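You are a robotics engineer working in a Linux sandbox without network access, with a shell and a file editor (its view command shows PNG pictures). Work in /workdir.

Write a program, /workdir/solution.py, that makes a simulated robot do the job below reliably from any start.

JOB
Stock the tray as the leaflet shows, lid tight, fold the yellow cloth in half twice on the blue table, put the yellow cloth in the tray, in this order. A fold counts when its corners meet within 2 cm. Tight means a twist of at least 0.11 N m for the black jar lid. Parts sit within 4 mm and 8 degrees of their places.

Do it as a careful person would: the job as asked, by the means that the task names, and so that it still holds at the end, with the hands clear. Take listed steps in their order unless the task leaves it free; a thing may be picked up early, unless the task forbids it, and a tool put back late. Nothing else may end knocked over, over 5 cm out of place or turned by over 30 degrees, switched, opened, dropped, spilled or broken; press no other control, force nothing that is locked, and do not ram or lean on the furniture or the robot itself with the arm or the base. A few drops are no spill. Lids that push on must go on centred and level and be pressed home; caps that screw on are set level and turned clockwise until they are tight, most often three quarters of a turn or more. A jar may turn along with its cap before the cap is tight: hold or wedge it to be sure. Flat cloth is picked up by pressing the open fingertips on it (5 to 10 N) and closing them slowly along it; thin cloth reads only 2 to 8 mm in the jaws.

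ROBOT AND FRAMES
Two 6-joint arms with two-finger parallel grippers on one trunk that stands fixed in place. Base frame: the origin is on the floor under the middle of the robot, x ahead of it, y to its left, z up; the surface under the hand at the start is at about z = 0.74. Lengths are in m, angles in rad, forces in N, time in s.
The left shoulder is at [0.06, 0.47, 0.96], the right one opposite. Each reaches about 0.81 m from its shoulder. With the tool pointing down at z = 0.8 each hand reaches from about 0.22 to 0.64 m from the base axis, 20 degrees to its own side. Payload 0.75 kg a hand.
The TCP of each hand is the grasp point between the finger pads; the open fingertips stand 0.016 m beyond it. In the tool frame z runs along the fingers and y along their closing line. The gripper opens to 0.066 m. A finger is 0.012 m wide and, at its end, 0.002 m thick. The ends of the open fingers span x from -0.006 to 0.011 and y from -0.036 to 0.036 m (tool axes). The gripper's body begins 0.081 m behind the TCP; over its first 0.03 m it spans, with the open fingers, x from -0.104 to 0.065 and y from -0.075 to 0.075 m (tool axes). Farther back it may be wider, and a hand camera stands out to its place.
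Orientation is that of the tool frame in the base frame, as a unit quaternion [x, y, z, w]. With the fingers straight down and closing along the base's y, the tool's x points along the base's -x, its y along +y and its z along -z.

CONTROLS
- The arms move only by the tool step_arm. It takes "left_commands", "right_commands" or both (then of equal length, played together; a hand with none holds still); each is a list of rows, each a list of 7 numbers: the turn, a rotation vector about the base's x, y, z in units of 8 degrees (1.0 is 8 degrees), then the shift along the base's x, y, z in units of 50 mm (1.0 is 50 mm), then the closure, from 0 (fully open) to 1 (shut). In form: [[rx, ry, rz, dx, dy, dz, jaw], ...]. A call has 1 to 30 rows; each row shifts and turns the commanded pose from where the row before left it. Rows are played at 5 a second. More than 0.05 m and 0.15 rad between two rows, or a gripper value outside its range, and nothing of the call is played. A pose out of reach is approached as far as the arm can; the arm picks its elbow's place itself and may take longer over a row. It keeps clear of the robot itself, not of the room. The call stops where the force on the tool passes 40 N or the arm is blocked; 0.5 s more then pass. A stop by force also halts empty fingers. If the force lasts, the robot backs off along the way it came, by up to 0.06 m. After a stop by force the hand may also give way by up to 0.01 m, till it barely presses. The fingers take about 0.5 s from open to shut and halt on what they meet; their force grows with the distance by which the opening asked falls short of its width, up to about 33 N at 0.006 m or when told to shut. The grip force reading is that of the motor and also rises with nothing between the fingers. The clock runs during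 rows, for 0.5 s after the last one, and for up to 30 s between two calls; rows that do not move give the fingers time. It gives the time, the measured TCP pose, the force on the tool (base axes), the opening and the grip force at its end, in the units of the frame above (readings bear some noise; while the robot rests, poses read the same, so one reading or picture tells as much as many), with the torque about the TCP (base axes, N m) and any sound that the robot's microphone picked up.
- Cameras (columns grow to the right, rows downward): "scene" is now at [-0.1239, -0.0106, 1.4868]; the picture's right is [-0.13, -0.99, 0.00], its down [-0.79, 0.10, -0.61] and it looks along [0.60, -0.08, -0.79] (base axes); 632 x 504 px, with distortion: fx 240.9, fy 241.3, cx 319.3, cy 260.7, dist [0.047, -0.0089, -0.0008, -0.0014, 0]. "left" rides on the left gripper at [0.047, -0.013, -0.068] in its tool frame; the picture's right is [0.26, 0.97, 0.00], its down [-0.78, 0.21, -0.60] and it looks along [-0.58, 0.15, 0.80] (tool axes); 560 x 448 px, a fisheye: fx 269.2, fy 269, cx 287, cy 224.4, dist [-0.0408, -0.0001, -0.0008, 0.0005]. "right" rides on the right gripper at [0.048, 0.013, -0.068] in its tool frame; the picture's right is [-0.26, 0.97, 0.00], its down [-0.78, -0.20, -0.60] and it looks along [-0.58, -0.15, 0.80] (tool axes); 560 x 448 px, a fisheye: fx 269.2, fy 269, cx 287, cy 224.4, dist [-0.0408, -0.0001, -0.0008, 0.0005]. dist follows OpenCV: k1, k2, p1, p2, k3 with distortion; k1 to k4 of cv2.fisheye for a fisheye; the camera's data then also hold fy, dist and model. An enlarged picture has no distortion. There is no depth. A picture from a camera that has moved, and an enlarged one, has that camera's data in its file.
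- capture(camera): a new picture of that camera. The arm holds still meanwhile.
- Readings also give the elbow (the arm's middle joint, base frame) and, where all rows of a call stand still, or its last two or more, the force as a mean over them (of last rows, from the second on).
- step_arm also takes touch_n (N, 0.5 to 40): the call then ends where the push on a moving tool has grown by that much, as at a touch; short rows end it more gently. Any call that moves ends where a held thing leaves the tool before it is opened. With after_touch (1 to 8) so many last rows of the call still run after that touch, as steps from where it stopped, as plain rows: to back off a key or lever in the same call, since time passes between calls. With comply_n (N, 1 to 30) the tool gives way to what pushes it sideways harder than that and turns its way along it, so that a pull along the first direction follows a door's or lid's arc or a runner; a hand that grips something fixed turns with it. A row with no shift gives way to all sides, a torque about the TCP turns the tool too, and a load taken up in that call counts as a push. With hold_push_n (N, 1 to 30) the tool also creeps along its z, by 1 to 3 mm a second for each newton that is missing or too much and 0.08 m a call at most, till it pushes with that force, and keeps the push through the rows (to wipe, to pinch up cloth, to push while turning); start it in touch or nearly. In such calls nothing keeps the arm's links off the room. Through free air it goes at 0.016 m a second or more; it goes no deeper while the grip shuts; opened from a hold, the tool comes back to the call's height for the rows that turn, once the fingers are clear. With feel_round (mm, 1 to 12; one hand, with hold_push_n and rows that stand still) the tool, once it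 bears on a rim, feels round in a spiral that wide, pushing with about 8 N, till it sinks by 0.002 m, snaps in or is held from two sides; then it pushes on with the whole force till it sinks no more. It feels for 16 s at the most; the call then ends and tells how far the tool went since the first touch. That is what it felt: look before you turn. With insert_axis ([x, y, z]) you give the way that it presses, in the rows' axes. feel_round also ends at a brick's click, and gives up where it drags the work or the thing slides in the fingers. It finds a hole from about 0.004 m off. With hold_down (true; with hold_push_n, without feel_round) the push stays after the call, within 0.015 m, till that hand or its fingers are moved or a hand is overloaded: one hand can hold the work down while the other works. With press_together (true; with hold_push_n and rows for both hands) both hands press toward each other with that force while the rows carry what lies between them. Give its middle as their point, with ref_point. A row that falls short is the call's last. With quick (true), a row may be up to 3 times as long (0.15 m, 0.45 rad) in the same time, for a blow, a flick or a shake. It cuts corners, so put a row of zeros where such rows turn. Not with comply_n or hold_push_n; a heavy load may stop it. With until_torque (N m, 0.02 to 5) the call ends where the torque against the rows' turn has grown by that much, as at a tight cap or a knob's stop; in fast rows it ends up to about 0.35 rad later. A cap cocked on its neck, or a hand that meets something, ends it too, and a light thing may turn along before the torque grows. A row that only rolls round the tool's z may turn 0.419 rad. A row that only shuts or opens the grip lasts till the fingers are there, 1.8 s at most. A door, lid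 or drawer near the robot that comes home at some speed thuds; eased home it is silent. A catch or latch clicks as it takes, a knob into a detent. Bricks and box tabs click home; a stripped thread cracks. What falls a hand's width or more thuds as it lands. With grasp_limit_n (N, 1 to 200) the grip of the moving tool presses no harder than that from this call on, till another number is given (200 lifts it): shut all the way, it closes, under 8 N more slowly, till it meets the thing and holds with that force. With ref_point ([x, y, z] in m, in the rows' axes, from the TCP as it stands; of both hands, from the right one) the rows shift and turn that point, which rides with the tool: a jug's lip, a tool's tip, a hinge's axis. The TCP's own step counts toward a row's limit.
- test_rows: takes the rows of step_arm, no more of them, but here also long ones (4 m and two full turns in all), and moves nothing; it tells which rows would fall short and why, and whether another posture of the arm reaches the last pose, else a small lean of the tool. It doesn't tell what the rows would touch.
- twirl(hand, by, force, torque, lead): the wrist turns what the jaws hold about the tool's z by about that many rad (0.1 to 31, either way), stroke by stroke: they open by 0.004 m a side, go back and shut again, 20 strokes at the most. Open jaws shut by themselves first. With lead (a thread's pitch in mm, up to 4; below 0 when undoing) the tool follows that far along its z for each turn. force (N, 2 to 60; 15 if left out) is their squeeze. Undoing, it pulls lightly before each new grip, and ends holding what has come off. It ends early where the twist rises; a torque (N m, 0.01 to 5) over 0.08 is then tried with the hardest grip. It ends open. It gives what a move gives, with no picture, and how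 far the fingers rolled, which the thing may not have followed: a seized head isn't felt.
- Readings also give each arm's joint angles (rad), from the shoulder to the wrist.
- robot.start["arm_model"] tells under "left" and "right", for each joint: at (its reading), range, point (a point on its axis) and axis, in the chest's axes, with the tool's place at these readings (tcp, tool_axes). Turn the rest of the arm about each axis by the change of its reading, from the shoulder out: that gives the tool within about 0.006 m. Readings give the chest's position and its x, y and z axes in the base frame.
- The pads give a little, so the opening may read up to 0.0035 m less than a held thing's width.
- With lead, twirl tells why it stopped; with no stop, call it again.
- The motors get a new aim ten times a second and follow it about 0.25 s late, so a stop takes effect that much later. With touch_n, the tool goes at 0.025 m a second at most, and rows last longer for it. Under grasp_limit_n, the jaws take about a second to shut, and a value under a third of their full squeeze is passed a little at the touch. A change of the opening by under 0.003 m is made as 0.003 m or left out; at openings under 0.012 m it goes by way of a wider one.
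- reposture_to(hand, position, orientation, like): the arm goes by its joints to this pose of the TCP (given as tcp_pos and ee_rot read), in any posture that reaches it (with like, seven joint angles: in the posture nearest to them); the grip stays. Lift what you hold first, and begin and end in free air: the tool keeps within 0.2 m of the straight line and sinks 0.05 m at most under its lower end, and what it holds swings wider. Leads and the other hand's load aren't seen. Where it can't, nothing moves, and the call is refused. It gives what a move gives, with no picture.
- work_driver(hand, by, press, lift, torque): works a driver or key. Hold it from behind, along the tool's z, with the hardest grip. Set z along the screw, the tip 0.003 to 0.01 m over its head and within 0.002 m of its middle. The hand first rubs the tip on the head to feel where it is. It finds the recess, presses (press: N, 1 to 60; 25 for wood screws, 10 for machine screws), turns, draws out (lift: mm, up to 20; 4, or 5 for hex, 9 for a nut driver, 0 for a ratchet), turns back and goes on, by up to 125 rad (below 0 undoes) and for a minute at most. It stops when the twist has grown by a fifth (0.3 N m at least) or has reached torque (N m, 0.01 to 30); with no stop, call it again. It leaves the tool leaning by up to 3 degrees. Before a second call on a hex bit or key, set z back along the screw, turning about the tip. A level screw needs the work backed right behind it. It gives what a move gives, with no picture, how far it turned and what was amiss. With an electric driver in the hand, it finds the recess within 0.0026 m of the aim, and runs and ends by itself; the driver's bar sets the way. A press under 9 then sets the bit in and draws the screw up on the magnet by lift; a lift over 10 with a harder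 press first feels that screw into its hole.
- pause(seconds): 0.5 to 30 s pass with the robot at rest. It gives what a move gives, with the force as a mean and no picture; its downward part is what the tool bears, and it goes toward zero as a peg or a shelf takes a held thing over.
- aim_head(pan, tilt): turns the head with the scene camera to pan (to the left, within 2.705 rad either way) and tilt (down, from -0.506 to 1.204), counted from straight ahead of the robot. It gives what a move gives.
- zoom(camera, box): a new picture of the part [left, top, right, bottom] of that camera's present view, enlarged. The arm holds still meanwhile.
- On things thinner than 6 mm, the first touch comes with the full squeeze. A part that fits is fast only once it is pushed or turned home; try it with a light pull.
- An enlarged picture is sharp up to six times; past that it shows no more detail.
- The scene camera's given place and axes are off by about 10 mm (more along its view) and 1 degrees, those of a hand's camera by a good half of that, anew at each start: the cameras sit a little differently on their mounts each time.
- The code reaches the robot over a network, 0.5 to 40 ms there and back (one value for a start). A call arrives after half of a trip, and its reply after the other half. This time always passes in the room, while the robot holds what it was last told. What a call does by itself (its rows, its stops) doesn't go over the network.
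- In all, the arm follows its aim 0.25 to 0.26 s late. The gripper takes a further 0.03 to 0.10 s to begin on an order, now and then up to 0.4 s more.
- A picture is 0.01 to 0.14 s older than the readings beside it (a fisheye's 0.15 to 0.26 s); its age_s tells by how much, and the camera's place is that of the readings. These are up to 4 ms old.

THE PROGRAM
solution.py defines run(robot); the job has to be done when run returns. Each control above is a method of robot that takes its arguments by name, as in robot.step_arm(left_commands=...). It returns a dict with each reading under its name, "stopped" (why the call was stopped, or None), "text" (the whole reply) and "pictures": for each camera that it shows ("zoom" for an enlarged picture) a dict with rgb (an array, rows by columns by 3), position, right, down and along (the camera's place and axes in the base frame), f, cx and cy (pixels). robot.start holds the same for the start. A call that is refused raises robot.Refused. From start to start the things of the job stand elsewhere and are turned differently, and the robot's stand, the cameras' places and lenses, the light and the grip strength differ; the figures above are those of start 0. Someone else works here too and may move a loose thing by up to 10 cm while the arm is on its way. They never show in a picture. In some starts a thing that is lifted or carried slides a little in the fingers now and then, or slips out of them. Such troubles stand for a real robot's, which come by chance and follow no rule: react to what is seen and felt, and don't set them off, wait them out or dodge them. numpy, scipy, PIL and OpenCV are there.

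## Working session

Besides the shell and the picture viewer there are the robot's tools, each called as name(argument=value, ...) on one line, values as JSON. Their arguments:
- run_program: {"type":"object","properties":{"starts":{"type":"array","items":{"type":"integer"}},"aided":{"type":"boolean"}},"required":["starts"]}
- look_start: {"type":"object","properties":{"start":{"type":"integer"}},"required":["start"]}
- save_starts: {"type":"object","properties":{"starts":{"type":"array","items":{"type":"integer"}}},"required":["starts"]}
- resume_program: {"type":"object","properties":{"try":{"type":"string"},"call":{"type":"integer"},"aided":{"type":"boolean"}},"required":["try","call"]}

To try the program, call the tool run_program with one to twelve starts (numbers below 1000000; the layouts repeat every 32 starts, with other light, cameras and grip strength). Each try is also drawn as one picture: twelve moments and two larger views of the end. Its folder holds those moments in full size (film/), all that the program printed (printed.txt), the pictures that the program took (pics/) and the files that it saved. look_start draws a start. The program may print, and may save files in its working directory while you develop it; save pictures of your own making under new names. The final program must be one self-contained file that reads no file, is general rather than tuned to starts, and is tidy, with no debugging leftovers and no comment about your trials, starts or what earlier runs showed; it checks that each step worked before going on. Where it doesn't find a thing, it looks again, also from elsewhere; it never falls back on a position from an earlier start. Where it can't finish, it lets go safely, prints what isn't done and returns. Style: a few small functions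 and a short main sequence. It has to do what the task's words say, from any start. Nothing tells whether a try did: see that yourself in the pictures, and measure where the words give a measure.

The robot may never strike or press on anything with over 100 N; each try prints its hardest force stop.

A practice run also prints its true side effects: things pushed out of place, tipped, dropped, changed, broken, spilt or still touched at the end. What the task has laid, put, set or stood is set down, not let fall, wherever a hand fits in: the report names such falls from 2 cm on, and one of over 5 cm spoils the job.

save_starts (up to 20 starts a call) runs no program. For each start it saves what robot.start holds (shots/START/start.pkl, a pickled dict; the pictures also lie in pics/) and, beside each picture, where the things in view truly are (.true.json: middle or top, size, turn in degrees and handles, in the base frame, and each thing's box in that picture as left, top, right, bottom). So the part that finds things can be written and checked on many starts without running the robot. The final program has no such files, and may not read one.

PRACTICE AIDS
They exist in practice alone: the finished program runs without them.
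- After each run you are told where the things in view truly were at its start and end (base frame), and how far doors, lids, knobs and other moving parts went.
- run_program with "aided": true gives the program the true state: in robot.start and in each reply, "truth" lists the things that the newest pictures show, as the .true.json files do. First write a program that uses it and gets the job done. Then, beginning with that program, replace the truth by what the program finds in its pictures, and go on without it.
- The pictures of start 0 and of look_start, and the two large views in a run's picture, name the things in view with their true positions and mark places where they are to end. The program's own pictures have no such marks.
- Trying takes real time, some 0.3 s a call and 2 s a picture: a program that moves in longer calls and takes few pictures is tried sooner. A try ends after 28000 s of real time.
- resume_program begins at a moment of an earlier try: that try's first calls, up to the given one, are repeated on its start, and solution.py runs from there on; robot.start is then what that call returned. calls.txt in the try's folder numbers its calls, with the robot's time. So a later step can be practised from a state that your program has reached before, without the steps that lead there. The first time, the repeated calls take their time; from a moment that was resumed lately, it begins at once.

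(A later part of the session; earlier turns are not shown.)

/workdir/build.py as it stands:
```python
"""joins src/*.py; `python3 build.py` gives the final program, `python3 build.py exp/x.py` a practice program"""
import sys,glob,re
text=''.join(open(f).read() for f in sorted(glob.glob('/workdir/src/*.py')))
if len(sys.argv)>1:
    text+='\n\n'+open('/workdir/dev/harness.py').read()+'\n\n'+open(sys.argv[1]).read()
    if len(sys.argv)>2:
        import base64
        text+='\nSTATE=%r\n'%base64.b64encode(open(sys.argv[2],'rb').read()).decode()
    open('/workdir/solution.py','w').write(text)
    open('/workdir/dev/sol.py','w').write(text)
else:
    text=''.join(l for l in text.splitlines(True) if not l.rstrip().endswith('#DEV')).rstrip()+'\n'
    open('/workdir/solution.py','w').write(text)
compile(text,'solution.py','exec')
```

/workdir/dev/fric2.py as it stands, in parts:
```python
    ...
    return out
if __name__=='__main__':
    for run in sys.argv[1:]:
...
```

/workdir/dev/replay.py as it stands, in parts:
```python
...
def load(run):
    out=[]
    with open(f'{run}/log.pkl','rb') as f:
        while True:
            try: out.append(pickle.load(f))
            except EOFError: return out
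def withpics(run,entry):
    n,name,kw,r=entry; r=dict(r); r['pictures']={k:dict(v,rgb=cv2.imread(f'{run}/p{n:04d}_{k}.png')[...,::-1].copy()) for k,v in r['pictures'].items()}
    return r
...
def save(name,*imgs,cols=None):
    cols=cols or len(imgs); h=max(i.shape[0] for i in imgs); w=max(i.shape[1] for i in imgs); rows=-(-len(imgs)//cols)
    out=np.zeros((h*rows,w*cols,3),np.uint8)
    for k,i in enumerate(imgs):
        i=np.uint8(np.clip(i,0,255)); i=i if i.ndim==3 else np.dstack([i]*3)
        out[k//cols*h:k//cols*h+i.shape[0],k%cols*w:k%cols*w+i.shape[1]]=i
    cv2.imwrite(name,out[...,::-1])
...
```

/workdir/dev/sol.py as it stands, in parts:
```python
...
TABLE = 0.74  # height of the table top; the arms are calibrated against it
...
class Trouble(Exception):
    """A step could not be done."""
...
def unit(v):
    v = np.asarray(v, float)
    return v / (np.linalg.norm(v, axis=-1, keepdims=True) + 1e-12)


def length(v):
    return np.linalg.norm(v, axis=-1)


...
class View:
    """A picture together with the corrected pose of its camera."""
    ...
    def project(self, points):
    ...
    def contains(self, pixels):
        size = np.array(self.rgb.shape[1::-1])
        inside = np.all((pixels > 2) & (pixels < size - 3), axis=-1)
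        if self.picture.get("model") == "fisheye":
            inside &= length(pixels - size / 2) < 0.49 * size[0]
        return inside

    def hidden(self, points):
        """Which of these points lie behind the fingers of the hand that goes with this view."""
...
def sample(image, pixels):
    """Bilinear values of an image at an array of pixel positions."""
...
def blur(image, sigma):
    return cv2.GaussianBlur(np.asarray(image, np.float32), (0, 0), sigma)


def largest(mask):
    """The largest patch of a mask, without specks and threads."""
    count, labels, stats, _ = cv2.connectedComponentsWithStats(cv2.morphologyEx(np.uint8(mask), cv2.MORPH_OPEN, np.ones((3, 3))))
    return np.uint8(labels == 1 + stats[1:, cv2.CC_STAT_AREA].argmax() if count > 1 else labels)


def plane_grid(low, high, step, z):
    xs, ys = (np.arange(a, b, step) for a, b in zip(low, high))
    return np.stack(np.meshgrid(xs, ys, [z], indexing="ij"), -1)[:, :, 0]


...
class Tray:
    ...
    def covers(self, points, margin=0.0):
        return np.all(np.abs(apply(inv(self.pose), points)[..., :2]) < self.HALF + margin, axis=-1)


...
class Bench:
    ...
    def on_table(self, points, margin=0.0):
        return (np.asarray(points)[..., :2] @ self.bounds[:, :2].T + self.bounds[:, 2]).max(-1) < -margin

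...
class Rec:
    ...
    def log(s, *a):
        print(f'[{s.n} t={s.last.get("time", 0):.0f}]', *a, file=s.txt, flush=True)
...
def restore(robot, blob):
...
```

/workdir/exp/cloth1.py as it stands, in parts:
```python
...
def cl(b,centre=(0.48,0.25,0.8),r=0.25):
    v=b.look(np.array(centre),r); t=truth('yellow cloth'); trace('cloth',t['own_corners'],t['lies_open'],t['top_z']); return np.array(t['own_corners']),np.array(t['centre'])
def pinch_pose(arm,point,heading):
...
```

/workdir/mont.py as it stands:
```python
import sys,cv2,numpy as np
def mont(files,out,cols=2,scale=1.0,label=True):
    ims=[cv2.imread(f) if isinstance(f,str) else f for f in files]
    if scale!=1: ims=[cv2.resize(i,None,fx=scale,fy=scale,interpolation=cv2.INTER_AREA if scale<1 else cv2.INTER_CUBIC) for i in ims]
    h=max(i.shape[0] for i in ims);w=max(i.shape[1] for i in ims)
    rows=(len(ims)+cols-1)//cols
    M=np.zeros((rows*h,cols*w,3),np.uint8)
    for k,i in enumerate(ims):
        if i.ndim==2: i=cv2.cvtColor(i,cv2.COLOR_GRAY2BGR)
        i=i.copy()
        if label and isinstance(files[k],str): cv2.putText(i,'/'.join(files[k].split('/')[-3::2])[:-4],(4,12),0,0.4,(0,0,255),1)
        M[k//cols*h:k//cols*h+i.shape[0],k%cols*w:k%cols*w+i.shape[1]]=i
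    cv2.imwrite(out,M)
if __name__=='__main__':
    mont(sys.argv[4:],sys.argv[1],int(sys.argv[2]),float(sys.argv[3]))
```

```bash
cd /workdir; for s in 4 6 7 9 13 17 21; do echo == $s; sed -n '/variant/,$p' runs/013_start$s/log.txt | grep "variant\|press\|cloth\|stopped" | cut -c1-170; sed -n '/variant/,$p' runs/013_start$s/log.txt | grep -A4 press | grep move | tail -2 | cut -c1-150; done; ls runs/013_start4 | grep png | tail -12;  python3 mont.py /tmp/m.png 7 0.45 $(for s in 4 6 7 9 17 21; do ls runs/013_start$s/p00*_left.png | tail -4 | head -3;  ls runs/013_start$s/p00*_zoom.png | tail -4; done)
```

```text
== 4
[48 t=48] variant 0.035 0.05 0
[58 t=67] press left [0.5291 0.3943 0.7564] [-9.8  1.6 12.5] [0.16, 0.0, -0.01] 0.0498 
[59 t=80] press left [0.5317 0.3945 0.7564] [-3.3 -0.2 10.1] [-0.04, -0.02, 0.01] 0.007 
[65 t=83] cloth [[0.498, 0.279, 0.741], [0.518, 0.417, 0.813], [0.622, 0.302, 0.75], [0.587, 0.2, 0.741]] 0.31 0.813
[67 t=86] cloth [[0.383, 0.348, 0.915], [0.427, 0.327, 1.19], [0.393, 0.365, 0.902], [0.474, 0.271, 0.78]] 0.13 1.19
[71 t=93] cloth [[0.495, 0.343, 0.743], [0.287, 0.321, 0.777], [0.495, 0.351, 0.742], [0.56, 0.286, 0.742]] 0.3 0.782
[75 t=98] cloth [[0.495, 0.343, 0.743], [0.269, 0.311, 0.754], [0.495, 0.351, 0.742], [0.56, 0.286, 0.742]] 0.31 0.781
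[62 t=82] move left [0.5317 0.3945 0.8164] [-5.6  0.  -9.2 -0.   0.9 -0. ] [ 1.6 -0.6 -5.6] 0.0066 
[66 t=86] move left [0.45 0.3  1.2 ] [-15.2   4.3 -15.6   0.    0.4  -0.5] [-8.5  4.7 -9.7] 0.0066 
== 6
[50 t=58] variant 0.012 0.04 90
[59 t=70] press left [0.4249 0.2957 0.7565] [-4.   2.3 11.3] [-0.09, -0.22, 0.05] 0.0395 
[60 t=79] press left [0.4264 0.2951 0.7569] [ 0.8 -0.1 10.4] [0.03, 0.17, -0.04] 0.006 
[66 t=82] cloth [[0.501, 0.189, 0.742], [0.422, 0.307, 0.824], [0.567, 0.283, 0.764], [0.656, 0.215, 0.742]] 0.32 0.824
[68 t=84] cloth [[0.456, 0.343, 0.933], [0.445, 0.313, 1.197], [0.491, 0.358, 0.923], [0.516, 0.274, 0.793]] 0.14 1.197
[72 t=86] cloth [[0.452, 0.343, 0.926], [0.456, 0.314, 1.193], [0.476, 0.354, 0.915], [0.499, 0.287, 0.785]] 0.12 1.193
[76 t=92] cloth [[0.466, 0.327, 0.749], [0.348, 0.37, 0.756], [0.49, 0.368, 0.741], [0.524, 0.281, 0.742]] 0.23 0.806
[63 t=81] move left [0.4264 0.2951 0.8169] [-3.5  1.8 -3.6  0.3  0.7  0.1] [ 0.7 -0.2 -6.4] 0.0026 
[67 t=84] move left [0.45 0.3  1.2 ] [ -7.4   2.4 -13.5   0.1  -0.   -0.6] [-10.2   2.8  -9.2] 0.0026 
== 7
[51 t=59] variant 0.025 0.035 0
[61 t=70] press left [0.4634 0.3917 0.7596] [-3.1  0.8 10.6] [0.02, -0.05, 0.09] 0.0347 
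[62 t=78] press left [0.4643 0.3923 0.7595] [-2.9  1.1 10.1] [-0.02, -0.01, 0.07] 0.004 
[68 t=80] cloth [[0.458, 0.263, 0.741], [0.443, 0.411, 0.811], [0.571, 0.304, 0.754], [0.548, 0.196, 0.741]] 0.27 0.811
[70 t=83] cloth [[0.42, 0.357, 0.88], [0.427, 0.325, 1.179], [0.433, 0.353, 0.879], [0.491, 0.291, 0.748]] 0.11 1.179
[74 t=84] cloth [[0.427, 0.385, 0.883], [0.442, 0.325, 1.173], [0.45, 0.378, 0.878], [0.495, 0.27, 0.742]] 0.13 1.173
[78 t=89] cloth [[0.433, 0.377, 0.748], [0.363, 0.448, 0.741], [0.446, 0.379, 0.741], [0.527, 0.286, 0.742]] 0.24 0.799
[65 t=80] move left [0.4644 0.3923 0.8195] [-3.4 -0.4 -1.5  0.   0.5  0.1] [-0.1  1.  -5.8] 0.0018 
[69 t=83] move left [0.45 0.3  1.2 ] [ -7.6   4.1 -14.5  -0.2   0.4   0.3] [-10.    5.6  -9.4] 0.0018 
== 9
[50 t=59] variant 0.035 0.05 0
[59 t=70] press left [0.4653 0.4202 0.7556] [-0.2  0.4 14.1] [-0.18, 0.3, 0.0] 0.05 
[60 t=78] press left [0.4659 0.4203 0.7556] [ 0.4 -0.1  9. ] [0.01, -0.13, -0.02] 0.007 
[66 t=81] cloth [[0.469, 0.302, 0.741], [0.447, 0.439, 0.819], [0.588, 0.354, 0.759], [0.581, 0.221, 0.741]] 0.32 0.819
[68 t=84] cloth [[0.364, 0.32, 0.901], [0.423, 0.324, 1.193], [0.373, 0.34, 0.893], [0.5, 0.325, 0.767]] 0.14 1.193
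[72 t=90] cloth [[0.416, 0.286, 0.741], [0.274, 0.319, 0.769], [0.414, 0.311, 0.741], [0.437, 0.339, 0.741]] 0.31 0.791
[76 t=96] cloth [[0.416, 0.286, 0.741], [0.26, 0.31, 0.748], [0.414, 0.311, 0.741], [0.437, 0.339, 0.741]] 0.32 0.79
[63 t=80] move left [0.4658 0.4203 0.8156] [-3.2  0.4 -4.1  0.3  0.9  0.1] [ 0.2  0.5 -6.4] 0.0067 
[67 t=84] move left [0.45 0.3  1.2 ] [-15.    7.1 -14.7  -0.1  -0.   -0.4] [-11.7   4.9 -10.8] 0.0067 
== 13
[51 t=60] variant 0.015 0.022 0
[60 t=71] press left [0.506  0.3247 0.7579] [-3.8  1.  12.5] [0.22, 0.29, -0.03] 0.0221 
[61 t=75] press left [0.5064 0.3254 0.758 ] [-0.5  0.  10. ] [0.1, 0.17, -0.01] 0.0 
[67 t=78] cloth [[0.509, 0.194, 0.741], [0.491, 0.342, 0.742], [0.626, 0.24, 0.756], [0.58, 0.129, 0.742]] 0.29 0.815
[69 t=80] cloth [[0.509, 0.194, 0.741], [0.491, 0.342, 0.742], [0.626, 0.24, 0.756], [0.58, 0.129, 0.742]] 0.29 0.815
[73 t=87] cloth [[0.509, 0.194, 0.741], [0.491, 0.342, 0.742], [0.626, 0.24, 0.756], [0.58, 0.129, 0.742]] 0.29 0.815
[77 t=92] cloth [[0.509, 0.194, 0.741], [0.491, 0.342, 0.742], [0.626, 0.24, 0.756], [0.58, 0.129, 0.742]] 0.29 0.815
[64 t=77] move left [0.5065 0.3254 0.818 ] [-3.6  0.8 -5.7  0.3  0.9 -0.1] [ 1.1  0.8 -5.9] 0.0 
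[68 t=80] move left [0.45 0.3  1.2 ] [-12.7   6.5 -12.7   0.1  -0.1  -0.2] [-9.9  6.5 -9.2] 0.0 
== 17
[48 t=48] variant 0.012 0.04 90
[57 t=65] press left [0.5233 0.4016 0.7578] [-5.9  1.1 12.8] [-0.24, 0.09, -0.04] 0.0394 
[58 t=68] press left [0.525  0.3973 0.7579] [ 3.8 -1.4 11.3] [0.02, 0.18, -0.01] 0.002 
[64 t=71] cloth [[0.493, 0.277, 0.743], [0.519, 0.399, 0.797], [0.618, 0.29, 0.753], [0.569, 0.195, 0.741]] 0.29 0.816
[66 t=74] cloth [[0.413, 0.374, 0.903], [0.439, 0.308, 1.174], [0.471, 0.321, 0.883], [0.455, 0.244, 0.761]] 0.14 1.181
[70 t=80] cloth [[0.484, 0.33, 0.742], [0.294, 0.297, 0.756], [0.554, 0.394, 0.741], [0.518, 0.272, 0.742]] 0.41 0.795
[74 t=85] cloth [[0.484, 0.33, 0.743], [0.274, 0.303, 0.741], [0.552, 0.397, 0.741], [0.518, 0.272, 0.742]] 0.48 0.794
[61 t=70] move left [0.525  0.3974 0.818 ] [-5.1  2.2 -6.6  0.3  1.  -0.1] [ 0.7  0.3 -5.8] 0.002 
[65 t=74] move left [0.45 0.3  1.2 ] [-13.4   7.1 -13.    0.1   0.    0.4] [-3.4  2.5 -4.8] 0.002 
== 21
[49 t=57] variant 0.035 0.05 0
[61 t=71] press left [0.5155 0.3976 0.7611] [ 3.4 -0.1  9.1] [0.02, -0.55, 0.02] 0.0504 
[62 t=80] press left [0.5126 0.3973 0.7609] [-1.4  0.5  8.9] [-0.02, -0.27, 0.01] 0.0 
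[68 t=83] cloth [[0.485, 0.284, 0.741], [0.468, 0.411, 0.742], [0.587, 0.326, 0.762], [0.609, 0.209, 0.743]] 0.29 0.8
[70 t=86] cloth [[0.485, 0.284, 0.741], [0.468, 0.411, 0.742], [0.587, 0.326, 0.762], [0.609, 0.209, 0.743]] 0.29 0.8
[74 t=92] cloth [[0.485, 0.284, 0.741], [0.468, 0.411, 0.742], [0.587, 0.326, 0.762], [0.609, 0.209, 0.743]] 0.29 0.8
[78 t=99] cloth [[0.485, 0.284, 0.741], [0.468, 0.411, 0.742], [0.587, 0.326, 0.762], [0.609, 0.209, 0.743]] 0.29 0.8
[65 t=82] move left [0.5126 0.3973 0.8209] [-4.4  0.2 -5.3  0.3  1.   0.1] [ 0.4  0.2 -5.5] 0.0 
[69 t=86] move left [0.45 0.3  1.2 ] [-12.7   7.3 -12.1   0.    0.1  -0.2] [-10.4   3.6  -9.8] 0.0 
p0045_zoom.png
p0046_zoom.png
p0047_zoom.png
p0048_zoom.png
p0057_left.png
p0061_left.png
p0064_left.png
p0065_zoom.png
p0067_zoom.png
p0069_left.png
p0071_zoom.png
p0075_zoom.png
```

View /tmp/m.png

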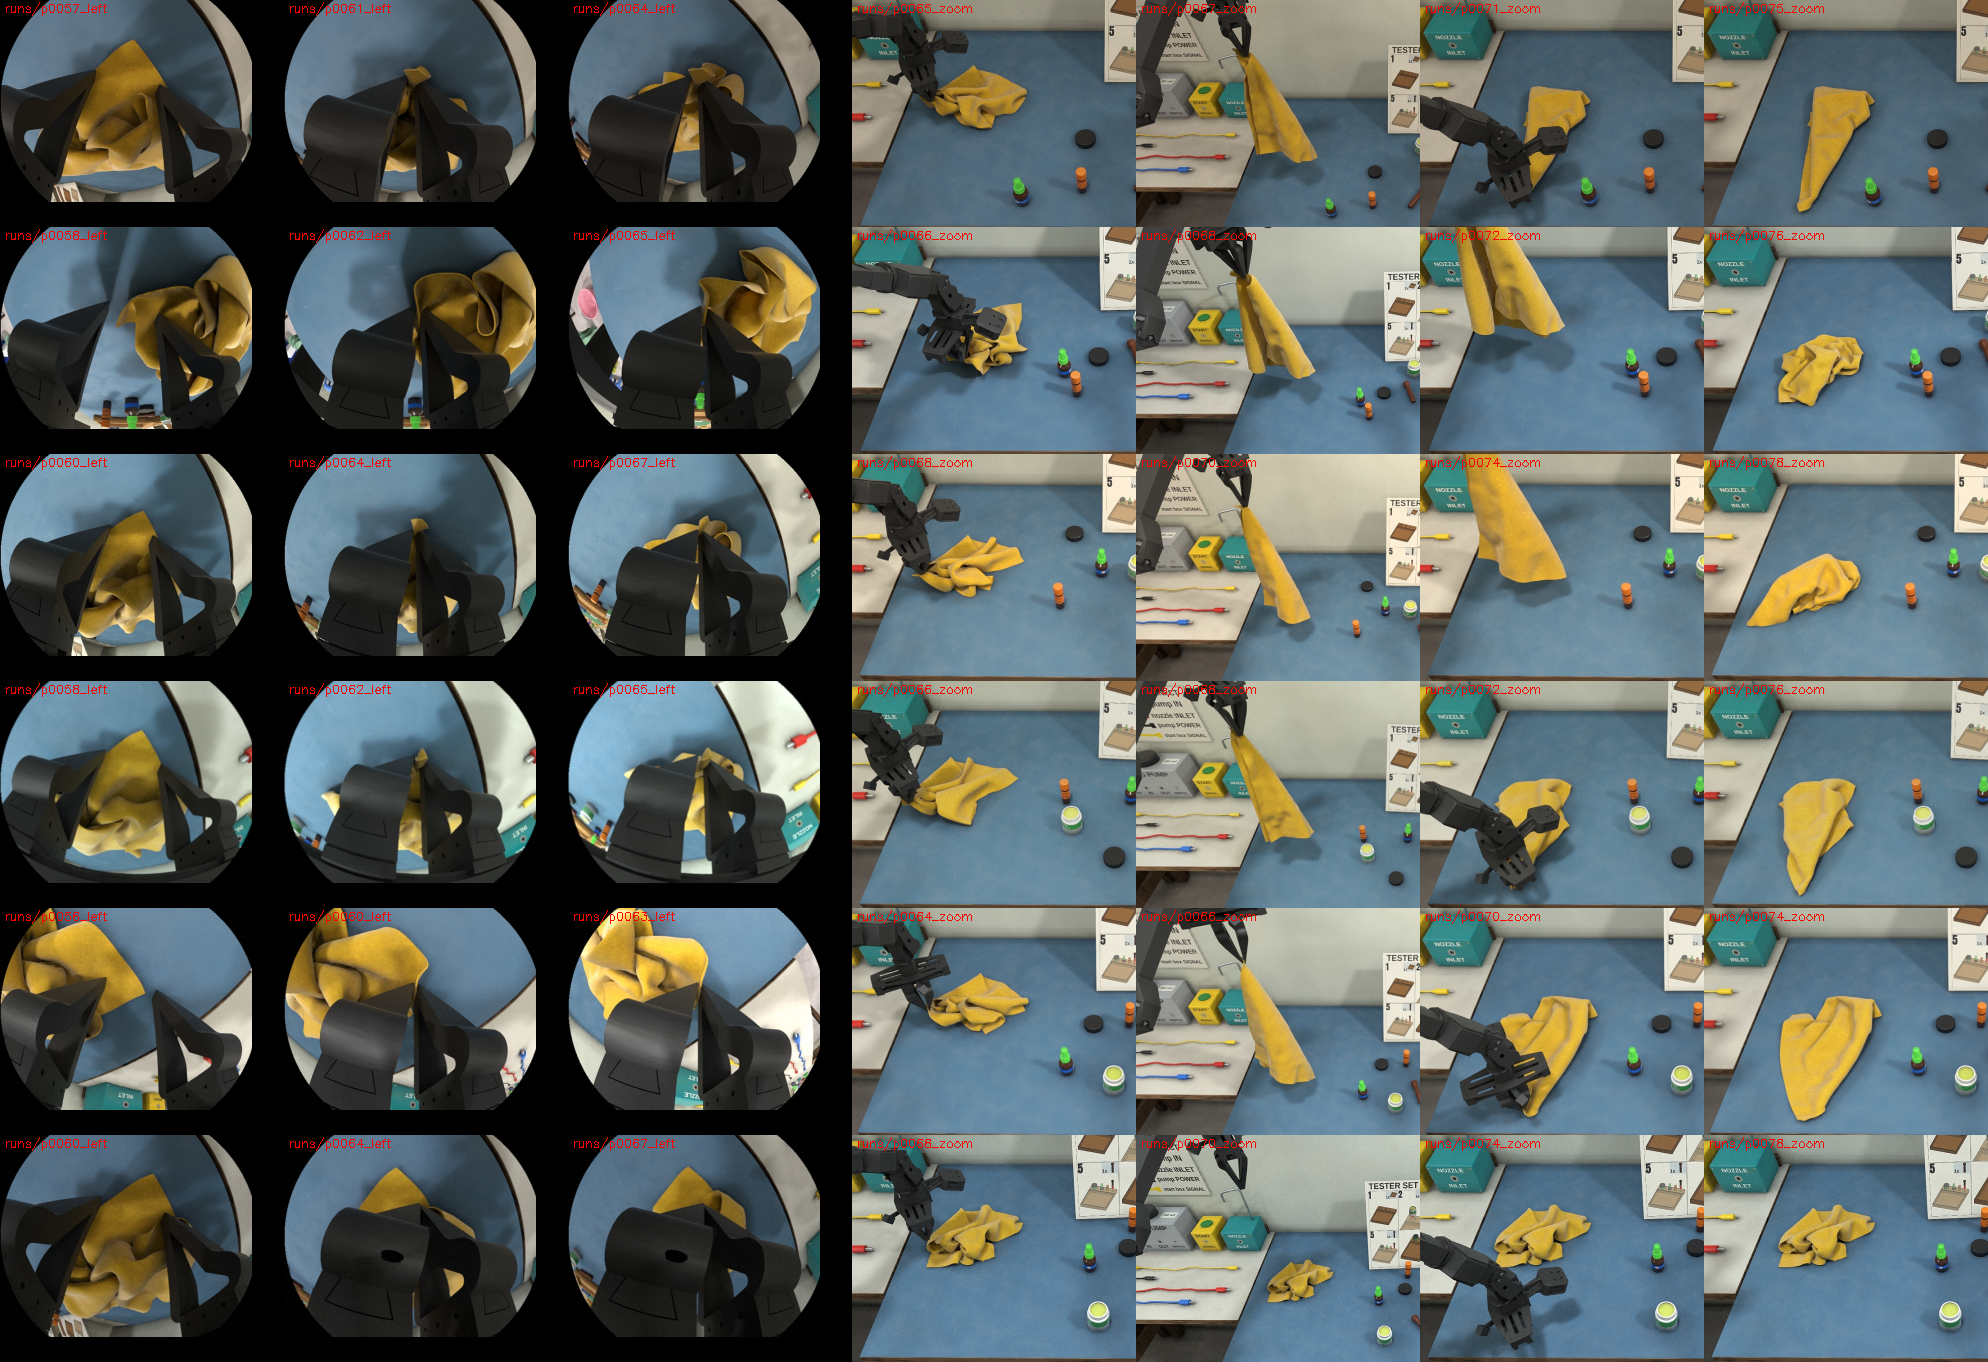

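```bash
cd /workdir && for s in 6 7; do tail -8 runs/013_start$s/log.txt | cut -c1-260; done; python3 mont.py /tmp/m.png 3 1 runs/013_start4/p0061_left.png runs/013_start4/p0069_left.png  runs/013_start4/p0067_zoom.png runs/013_start17/p0060_left.png runs/013_start17/p0068_left.png runs/013_start17/p0074_zoom.png
```

```text
[66 t=82] cloth [[0.501, 0.189, 0.742], [0.422, 0.307, 0.824], [0.567, 0.283, 0.764], [0.656, 0.215, 0.742]] 0.32 0.824
[67 t=84] move left [0.45 0.3  1.2 ] [ -7.4   2.4 -13.5   0.1  -0.   -0.6] [-10.2   2.8  -9.2] 0.0026 
[68 t=84] cloth [[0.456, 0.343, 0.933], [0.445, 0.313, 1.197], [0.491, 0.358, 0.923], [0.516, 0.274, 0.793]] 0.14 1.197
[71 t=86] move left [0.29  0.3   0.765] [163.5   4.2 417.2   0.1  -0.4  -0.4] [-10.9   4.1  -9.8] 0.0026 
[72 t=86] cloth [[0.452, 0.343, 0.926], [0.456, 0.314, 1.193], [0.476, 0.354, 0.915], [0.499, 0.287, 0.785]] 0.12 1.193
[74 t=88] move left [0.4551 0.3032 1.259 ] [-15.5   7.2 -62.2  -0.5  -1.   -0.5] [14.3 -4.4 11.4] 0.0396 
[75 t=92] move left [0.3  0.45 1.06] [ 1.5  2.9 -2.3 -0.6 -0.5 -0.1] [ 5.9 -0.6  3.4] 0.0396 
[76 t=92] cloth [[0.466, 0.327, 0.749], [0.348, 0.37, 0.756], [0.49, 0.368, 0.741], [0.524, 0.281, 0.742]] 0.23 0.806
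[68 t=80] cloth [[0.458, 0.263, 0.741], [0.443, 0.411, 0.811], [0.571, 0.304, 0.754], [0.548, 0.196, 0.741]] 0.27 0.811
[69 t=83] move left [0.45 0.3  1.2 ] [ -7.6   4.1 -14.5  -0.2   0.4   0.3] [-10.    5.6  -9.4] 0.0018 
[70 t=83] cloth [[0.42, 0.357, 0.88], [0.427, 0.325, 1.179], [0.433, 0.353, 0.879], [0.491, 0.291, 0.748]] 0.11 1.179
[73 t=84] move left [0.29  0.3   0.765] [166.6   3.7 415.5  -1.1  -0.2   0.4] [-9.4  3.8 -8.3] 0.0018 
[74 t=84] cloth [[0.427, 0.385, 0.883], [0.442, 0.325, 1.173], [0.45, 0.378, 0.878], [0.495, 0.27, 0.742]] 0.13 1.173
[76 t=87] move left [0.4576 0.3034 1.2605] [-14.4   6.7 -64.9  -0.5  -0.9   0.2] [14.  -7.6 12. ] 0.0398 
[77 t=89] move left [0.3  0.45 1.06] [ 3.8 -0.5 -0.4 -0.4  0.  -0.2] [ 6.4 -1.4  3.8] 0.0398 
[78 t=89] cloth [[0.433, 0.377, 0.748], [0.363, 0.448, 0.741], [0.446, 0.379, 0.741], [0.527, 0.286, 0.742]] 0.24 0.799
```

View /tmp/m.png

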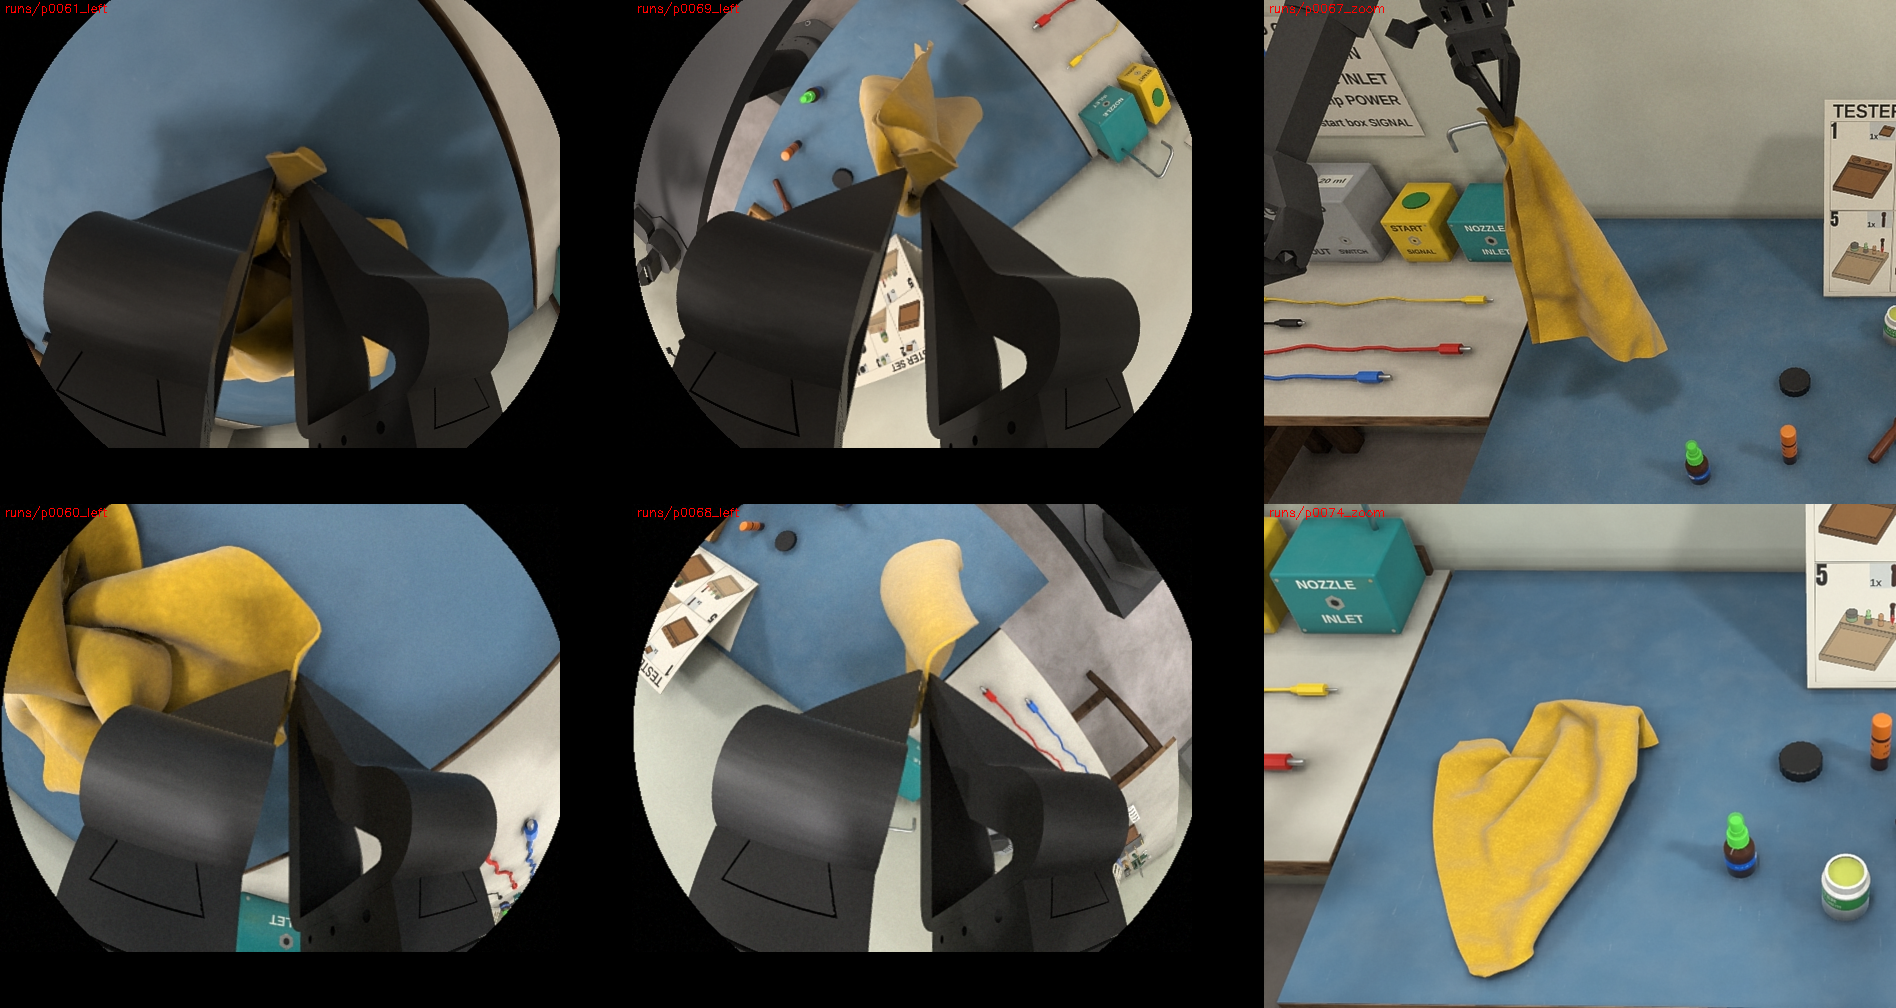

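```bash
cd /workdir && cat > src/80_cloth.py <<'E'
# ---------------------------------------------------------------- seeing the cloth

SIDE, THICK = 0.3, 0.002  # of the square cloth


class Tip:
    """A pointed place of the cloth's outline, between two sides that leave it in the given directions."""

    def __init__(self, at, sides, blunt):
        self.at, self.sides, self.blunt = at, sides, blunt
        self.out = -unit(sides.sum(0))
        self.angle = np.degrees(np.arccos(sides[0] @ sides[1]))
        self.doubt = blunt / 0.002 + abs(self.angle - 90) / 12  # under 2 for a true corner lying flat


class Outline:
    """The cloth's outline on the table in one picture."""

    def __init__(self, bench, view, centre=(0.53, 0.1), radius=0.46):
        grid = plane_grid(np.subtract(centre[:2], radius), np.add(centre[:2], radius), 0.001, TABLE + THICK)
        pixels = view.project(grid)
        rgb = sample(view.smooth, pixels)
        yellow = (rgb[..., 0] + rgb[..., 1] - 2 * rgb[..., 2]) / (rgb.sum(-1) + 15) > 0.17
        shown = view.contains(pixels) & bench.on_table(grid, 0.004) & ~bench.tray.covers(grid - (0.012, 0, 0), 0.016)
        rims = cv2.findContours(largest(yellow & shown), cv2.RETR_EXTERNAL, cv2.CHAIN_APPROX_NONE)[0]
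        if not rims or len(rims[0]) < 100:
            raise Trouble("the cloth was not found")
        j, i = rims[0][:, 0].T
        self.area, self.centre = cv2.contourArea(rims[0]) / 1e6, grid[i, j].mean(0)
        free = cv2.erode(np.uint8(shown), np.ones((5, 5)), borderValue=0)[i, j] & ~view.hidden(grid[i, j])
        along = np.cumsum(np.r_[0, length(np.diff(cv2.blur(grid[i, j], (1, 5)), axis=0))])
        even = np.searchsorted(along, np.arange(0, along[-1], 0.001))
        self.points, self.free = grid[i, j][even], free[even]

    def tips(self):
        """The outline's pointed places, the most corner-like first."""
        points, tips = self.points, []
        before, after = np.roll(points, 12, 0) - points, np.roll(points, -12, 0) - points
        sharp = (unit(before) * unit(after)).sum(1)
        peaks = sharp == np.max([np.roll(sharp, k) for k in range(-10, 11)], 0)
        for k in np.flatnonzero(peaks & (sharp > -0.6) & (np.cross(before, after)[:, 2] > 0)):
            arms = [(k + way * np.arange(4, 24)) % len(points) for way in (1, -1)]
            if self.free[np.concatenate(arms)].all():
                middles = np.array([points[arm].mean(0) for arm in arms])
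                sides = unit([np.linspace(-1, 1, len(arm)) @ (points[arm] - points[k]) for arm in arms])
                bent = max(np.cross(points[arm] - middle, side)[:, 2].std() for arm, middle, side in zip(arms, middles, sides))
                meet = middles[0] + sides[0] * np.linalg.lstsq(sides.T * [1, -1], middles[1] - middles[0], rcond=None)[0][0]
                nearest = points[length(points - meet).argmin()]
                tips.append(Tip(meet if length(meet - nearest) < 0.003 else points[k], sides, length(meet - nearest) + 2 * bent))
        return sorted(tips, key=lambda tip: tip.doubt)


E
cat > dev/clothview.py <<'E'
import sys; sys.path.insert(0,'/workdir/dev')
from replay import *
def state(run,name=None):
    fs=sorted(glob.glob(f'{run}/*_{name or "*"}.state')); return restore(None,open(fs[0],'rb').read())
def top(view,centre,r,scale=1.5):
    g=plane_grid(np.subtract(centre[:2],r),np.add(centre[:2],r),0.001/scale,TABLE+0.002)
    img=np.uint8(np.clip(sample(view.rgb,view.project(g)),0,255))[::-1,::-1].copy()
    px=lambda p:(int((centre[1]+r-p[1])*1000*scale),int((centre[0]+r-p[0])*1000*scale))
    return img,px
def show(b,view,corners=None,r=0.17,scale=1.2,label='',centre=None):
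    o=Outline(b,view); img,px=top(view,o.centre if centre is None else centre,r,scale)
    for t in o.tips():
        cv2.circle(img,px(t.at),5,(255,0,0) if t.doubt<2 else (0,0,0),1); cv2.putText(img,f'{t.angle:.0f}/{t.blunt*1000:.1f}',px(t.at+t.out*0.012),0,0.4,(255,255,255),1,cv2.LINE_AA)
    for k,c in enumerate(corners or []):
        cv2.circle(img,px(c),2,(0,255,0),-1); cv2.putText(img,f'{k}:{(c[2]-.74)*1000:.0f}',px(np.add(c,(-0.012,0.01,0))),0,0.4,(0,255,0),1,cv2.LINE_AA)
    cv2.putText(img,f'{label} {o.area/0.09:.2f}',(3,12),0,0.45,(255,255,255),1,cv2.LINE_AA)
    return img
def cloth_at(log,n):
    c=None
    for e in log[:n+1]:
        for t in e[3].get('truth') or []:
            if t['name']=='yellow cloth': c=t['own_corners']
    return c
if __name__=='__main__':
    imgs=[]
    for s in (4,6,7,9,13,17,21):
        run=f'runs/013_start{s}'; b=state(run); log=load(run)
        z=[e for e in log if e[1]=='zoom']
        for e in (z[-5],z[-1]):
            imgs.append(show(b,View(withpics(run,e)['pictures']['zoom'],b.correction),cloth_at(log,e[0]),label=str(s)))
    save('/tmp/m.png',*imgs[::2],*imgs[1:8:2],imgs[11],cols=4)
E
python3 build.py exp/cloth1.py && python3 dev/clothview.py
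```

```text
(no output)
```

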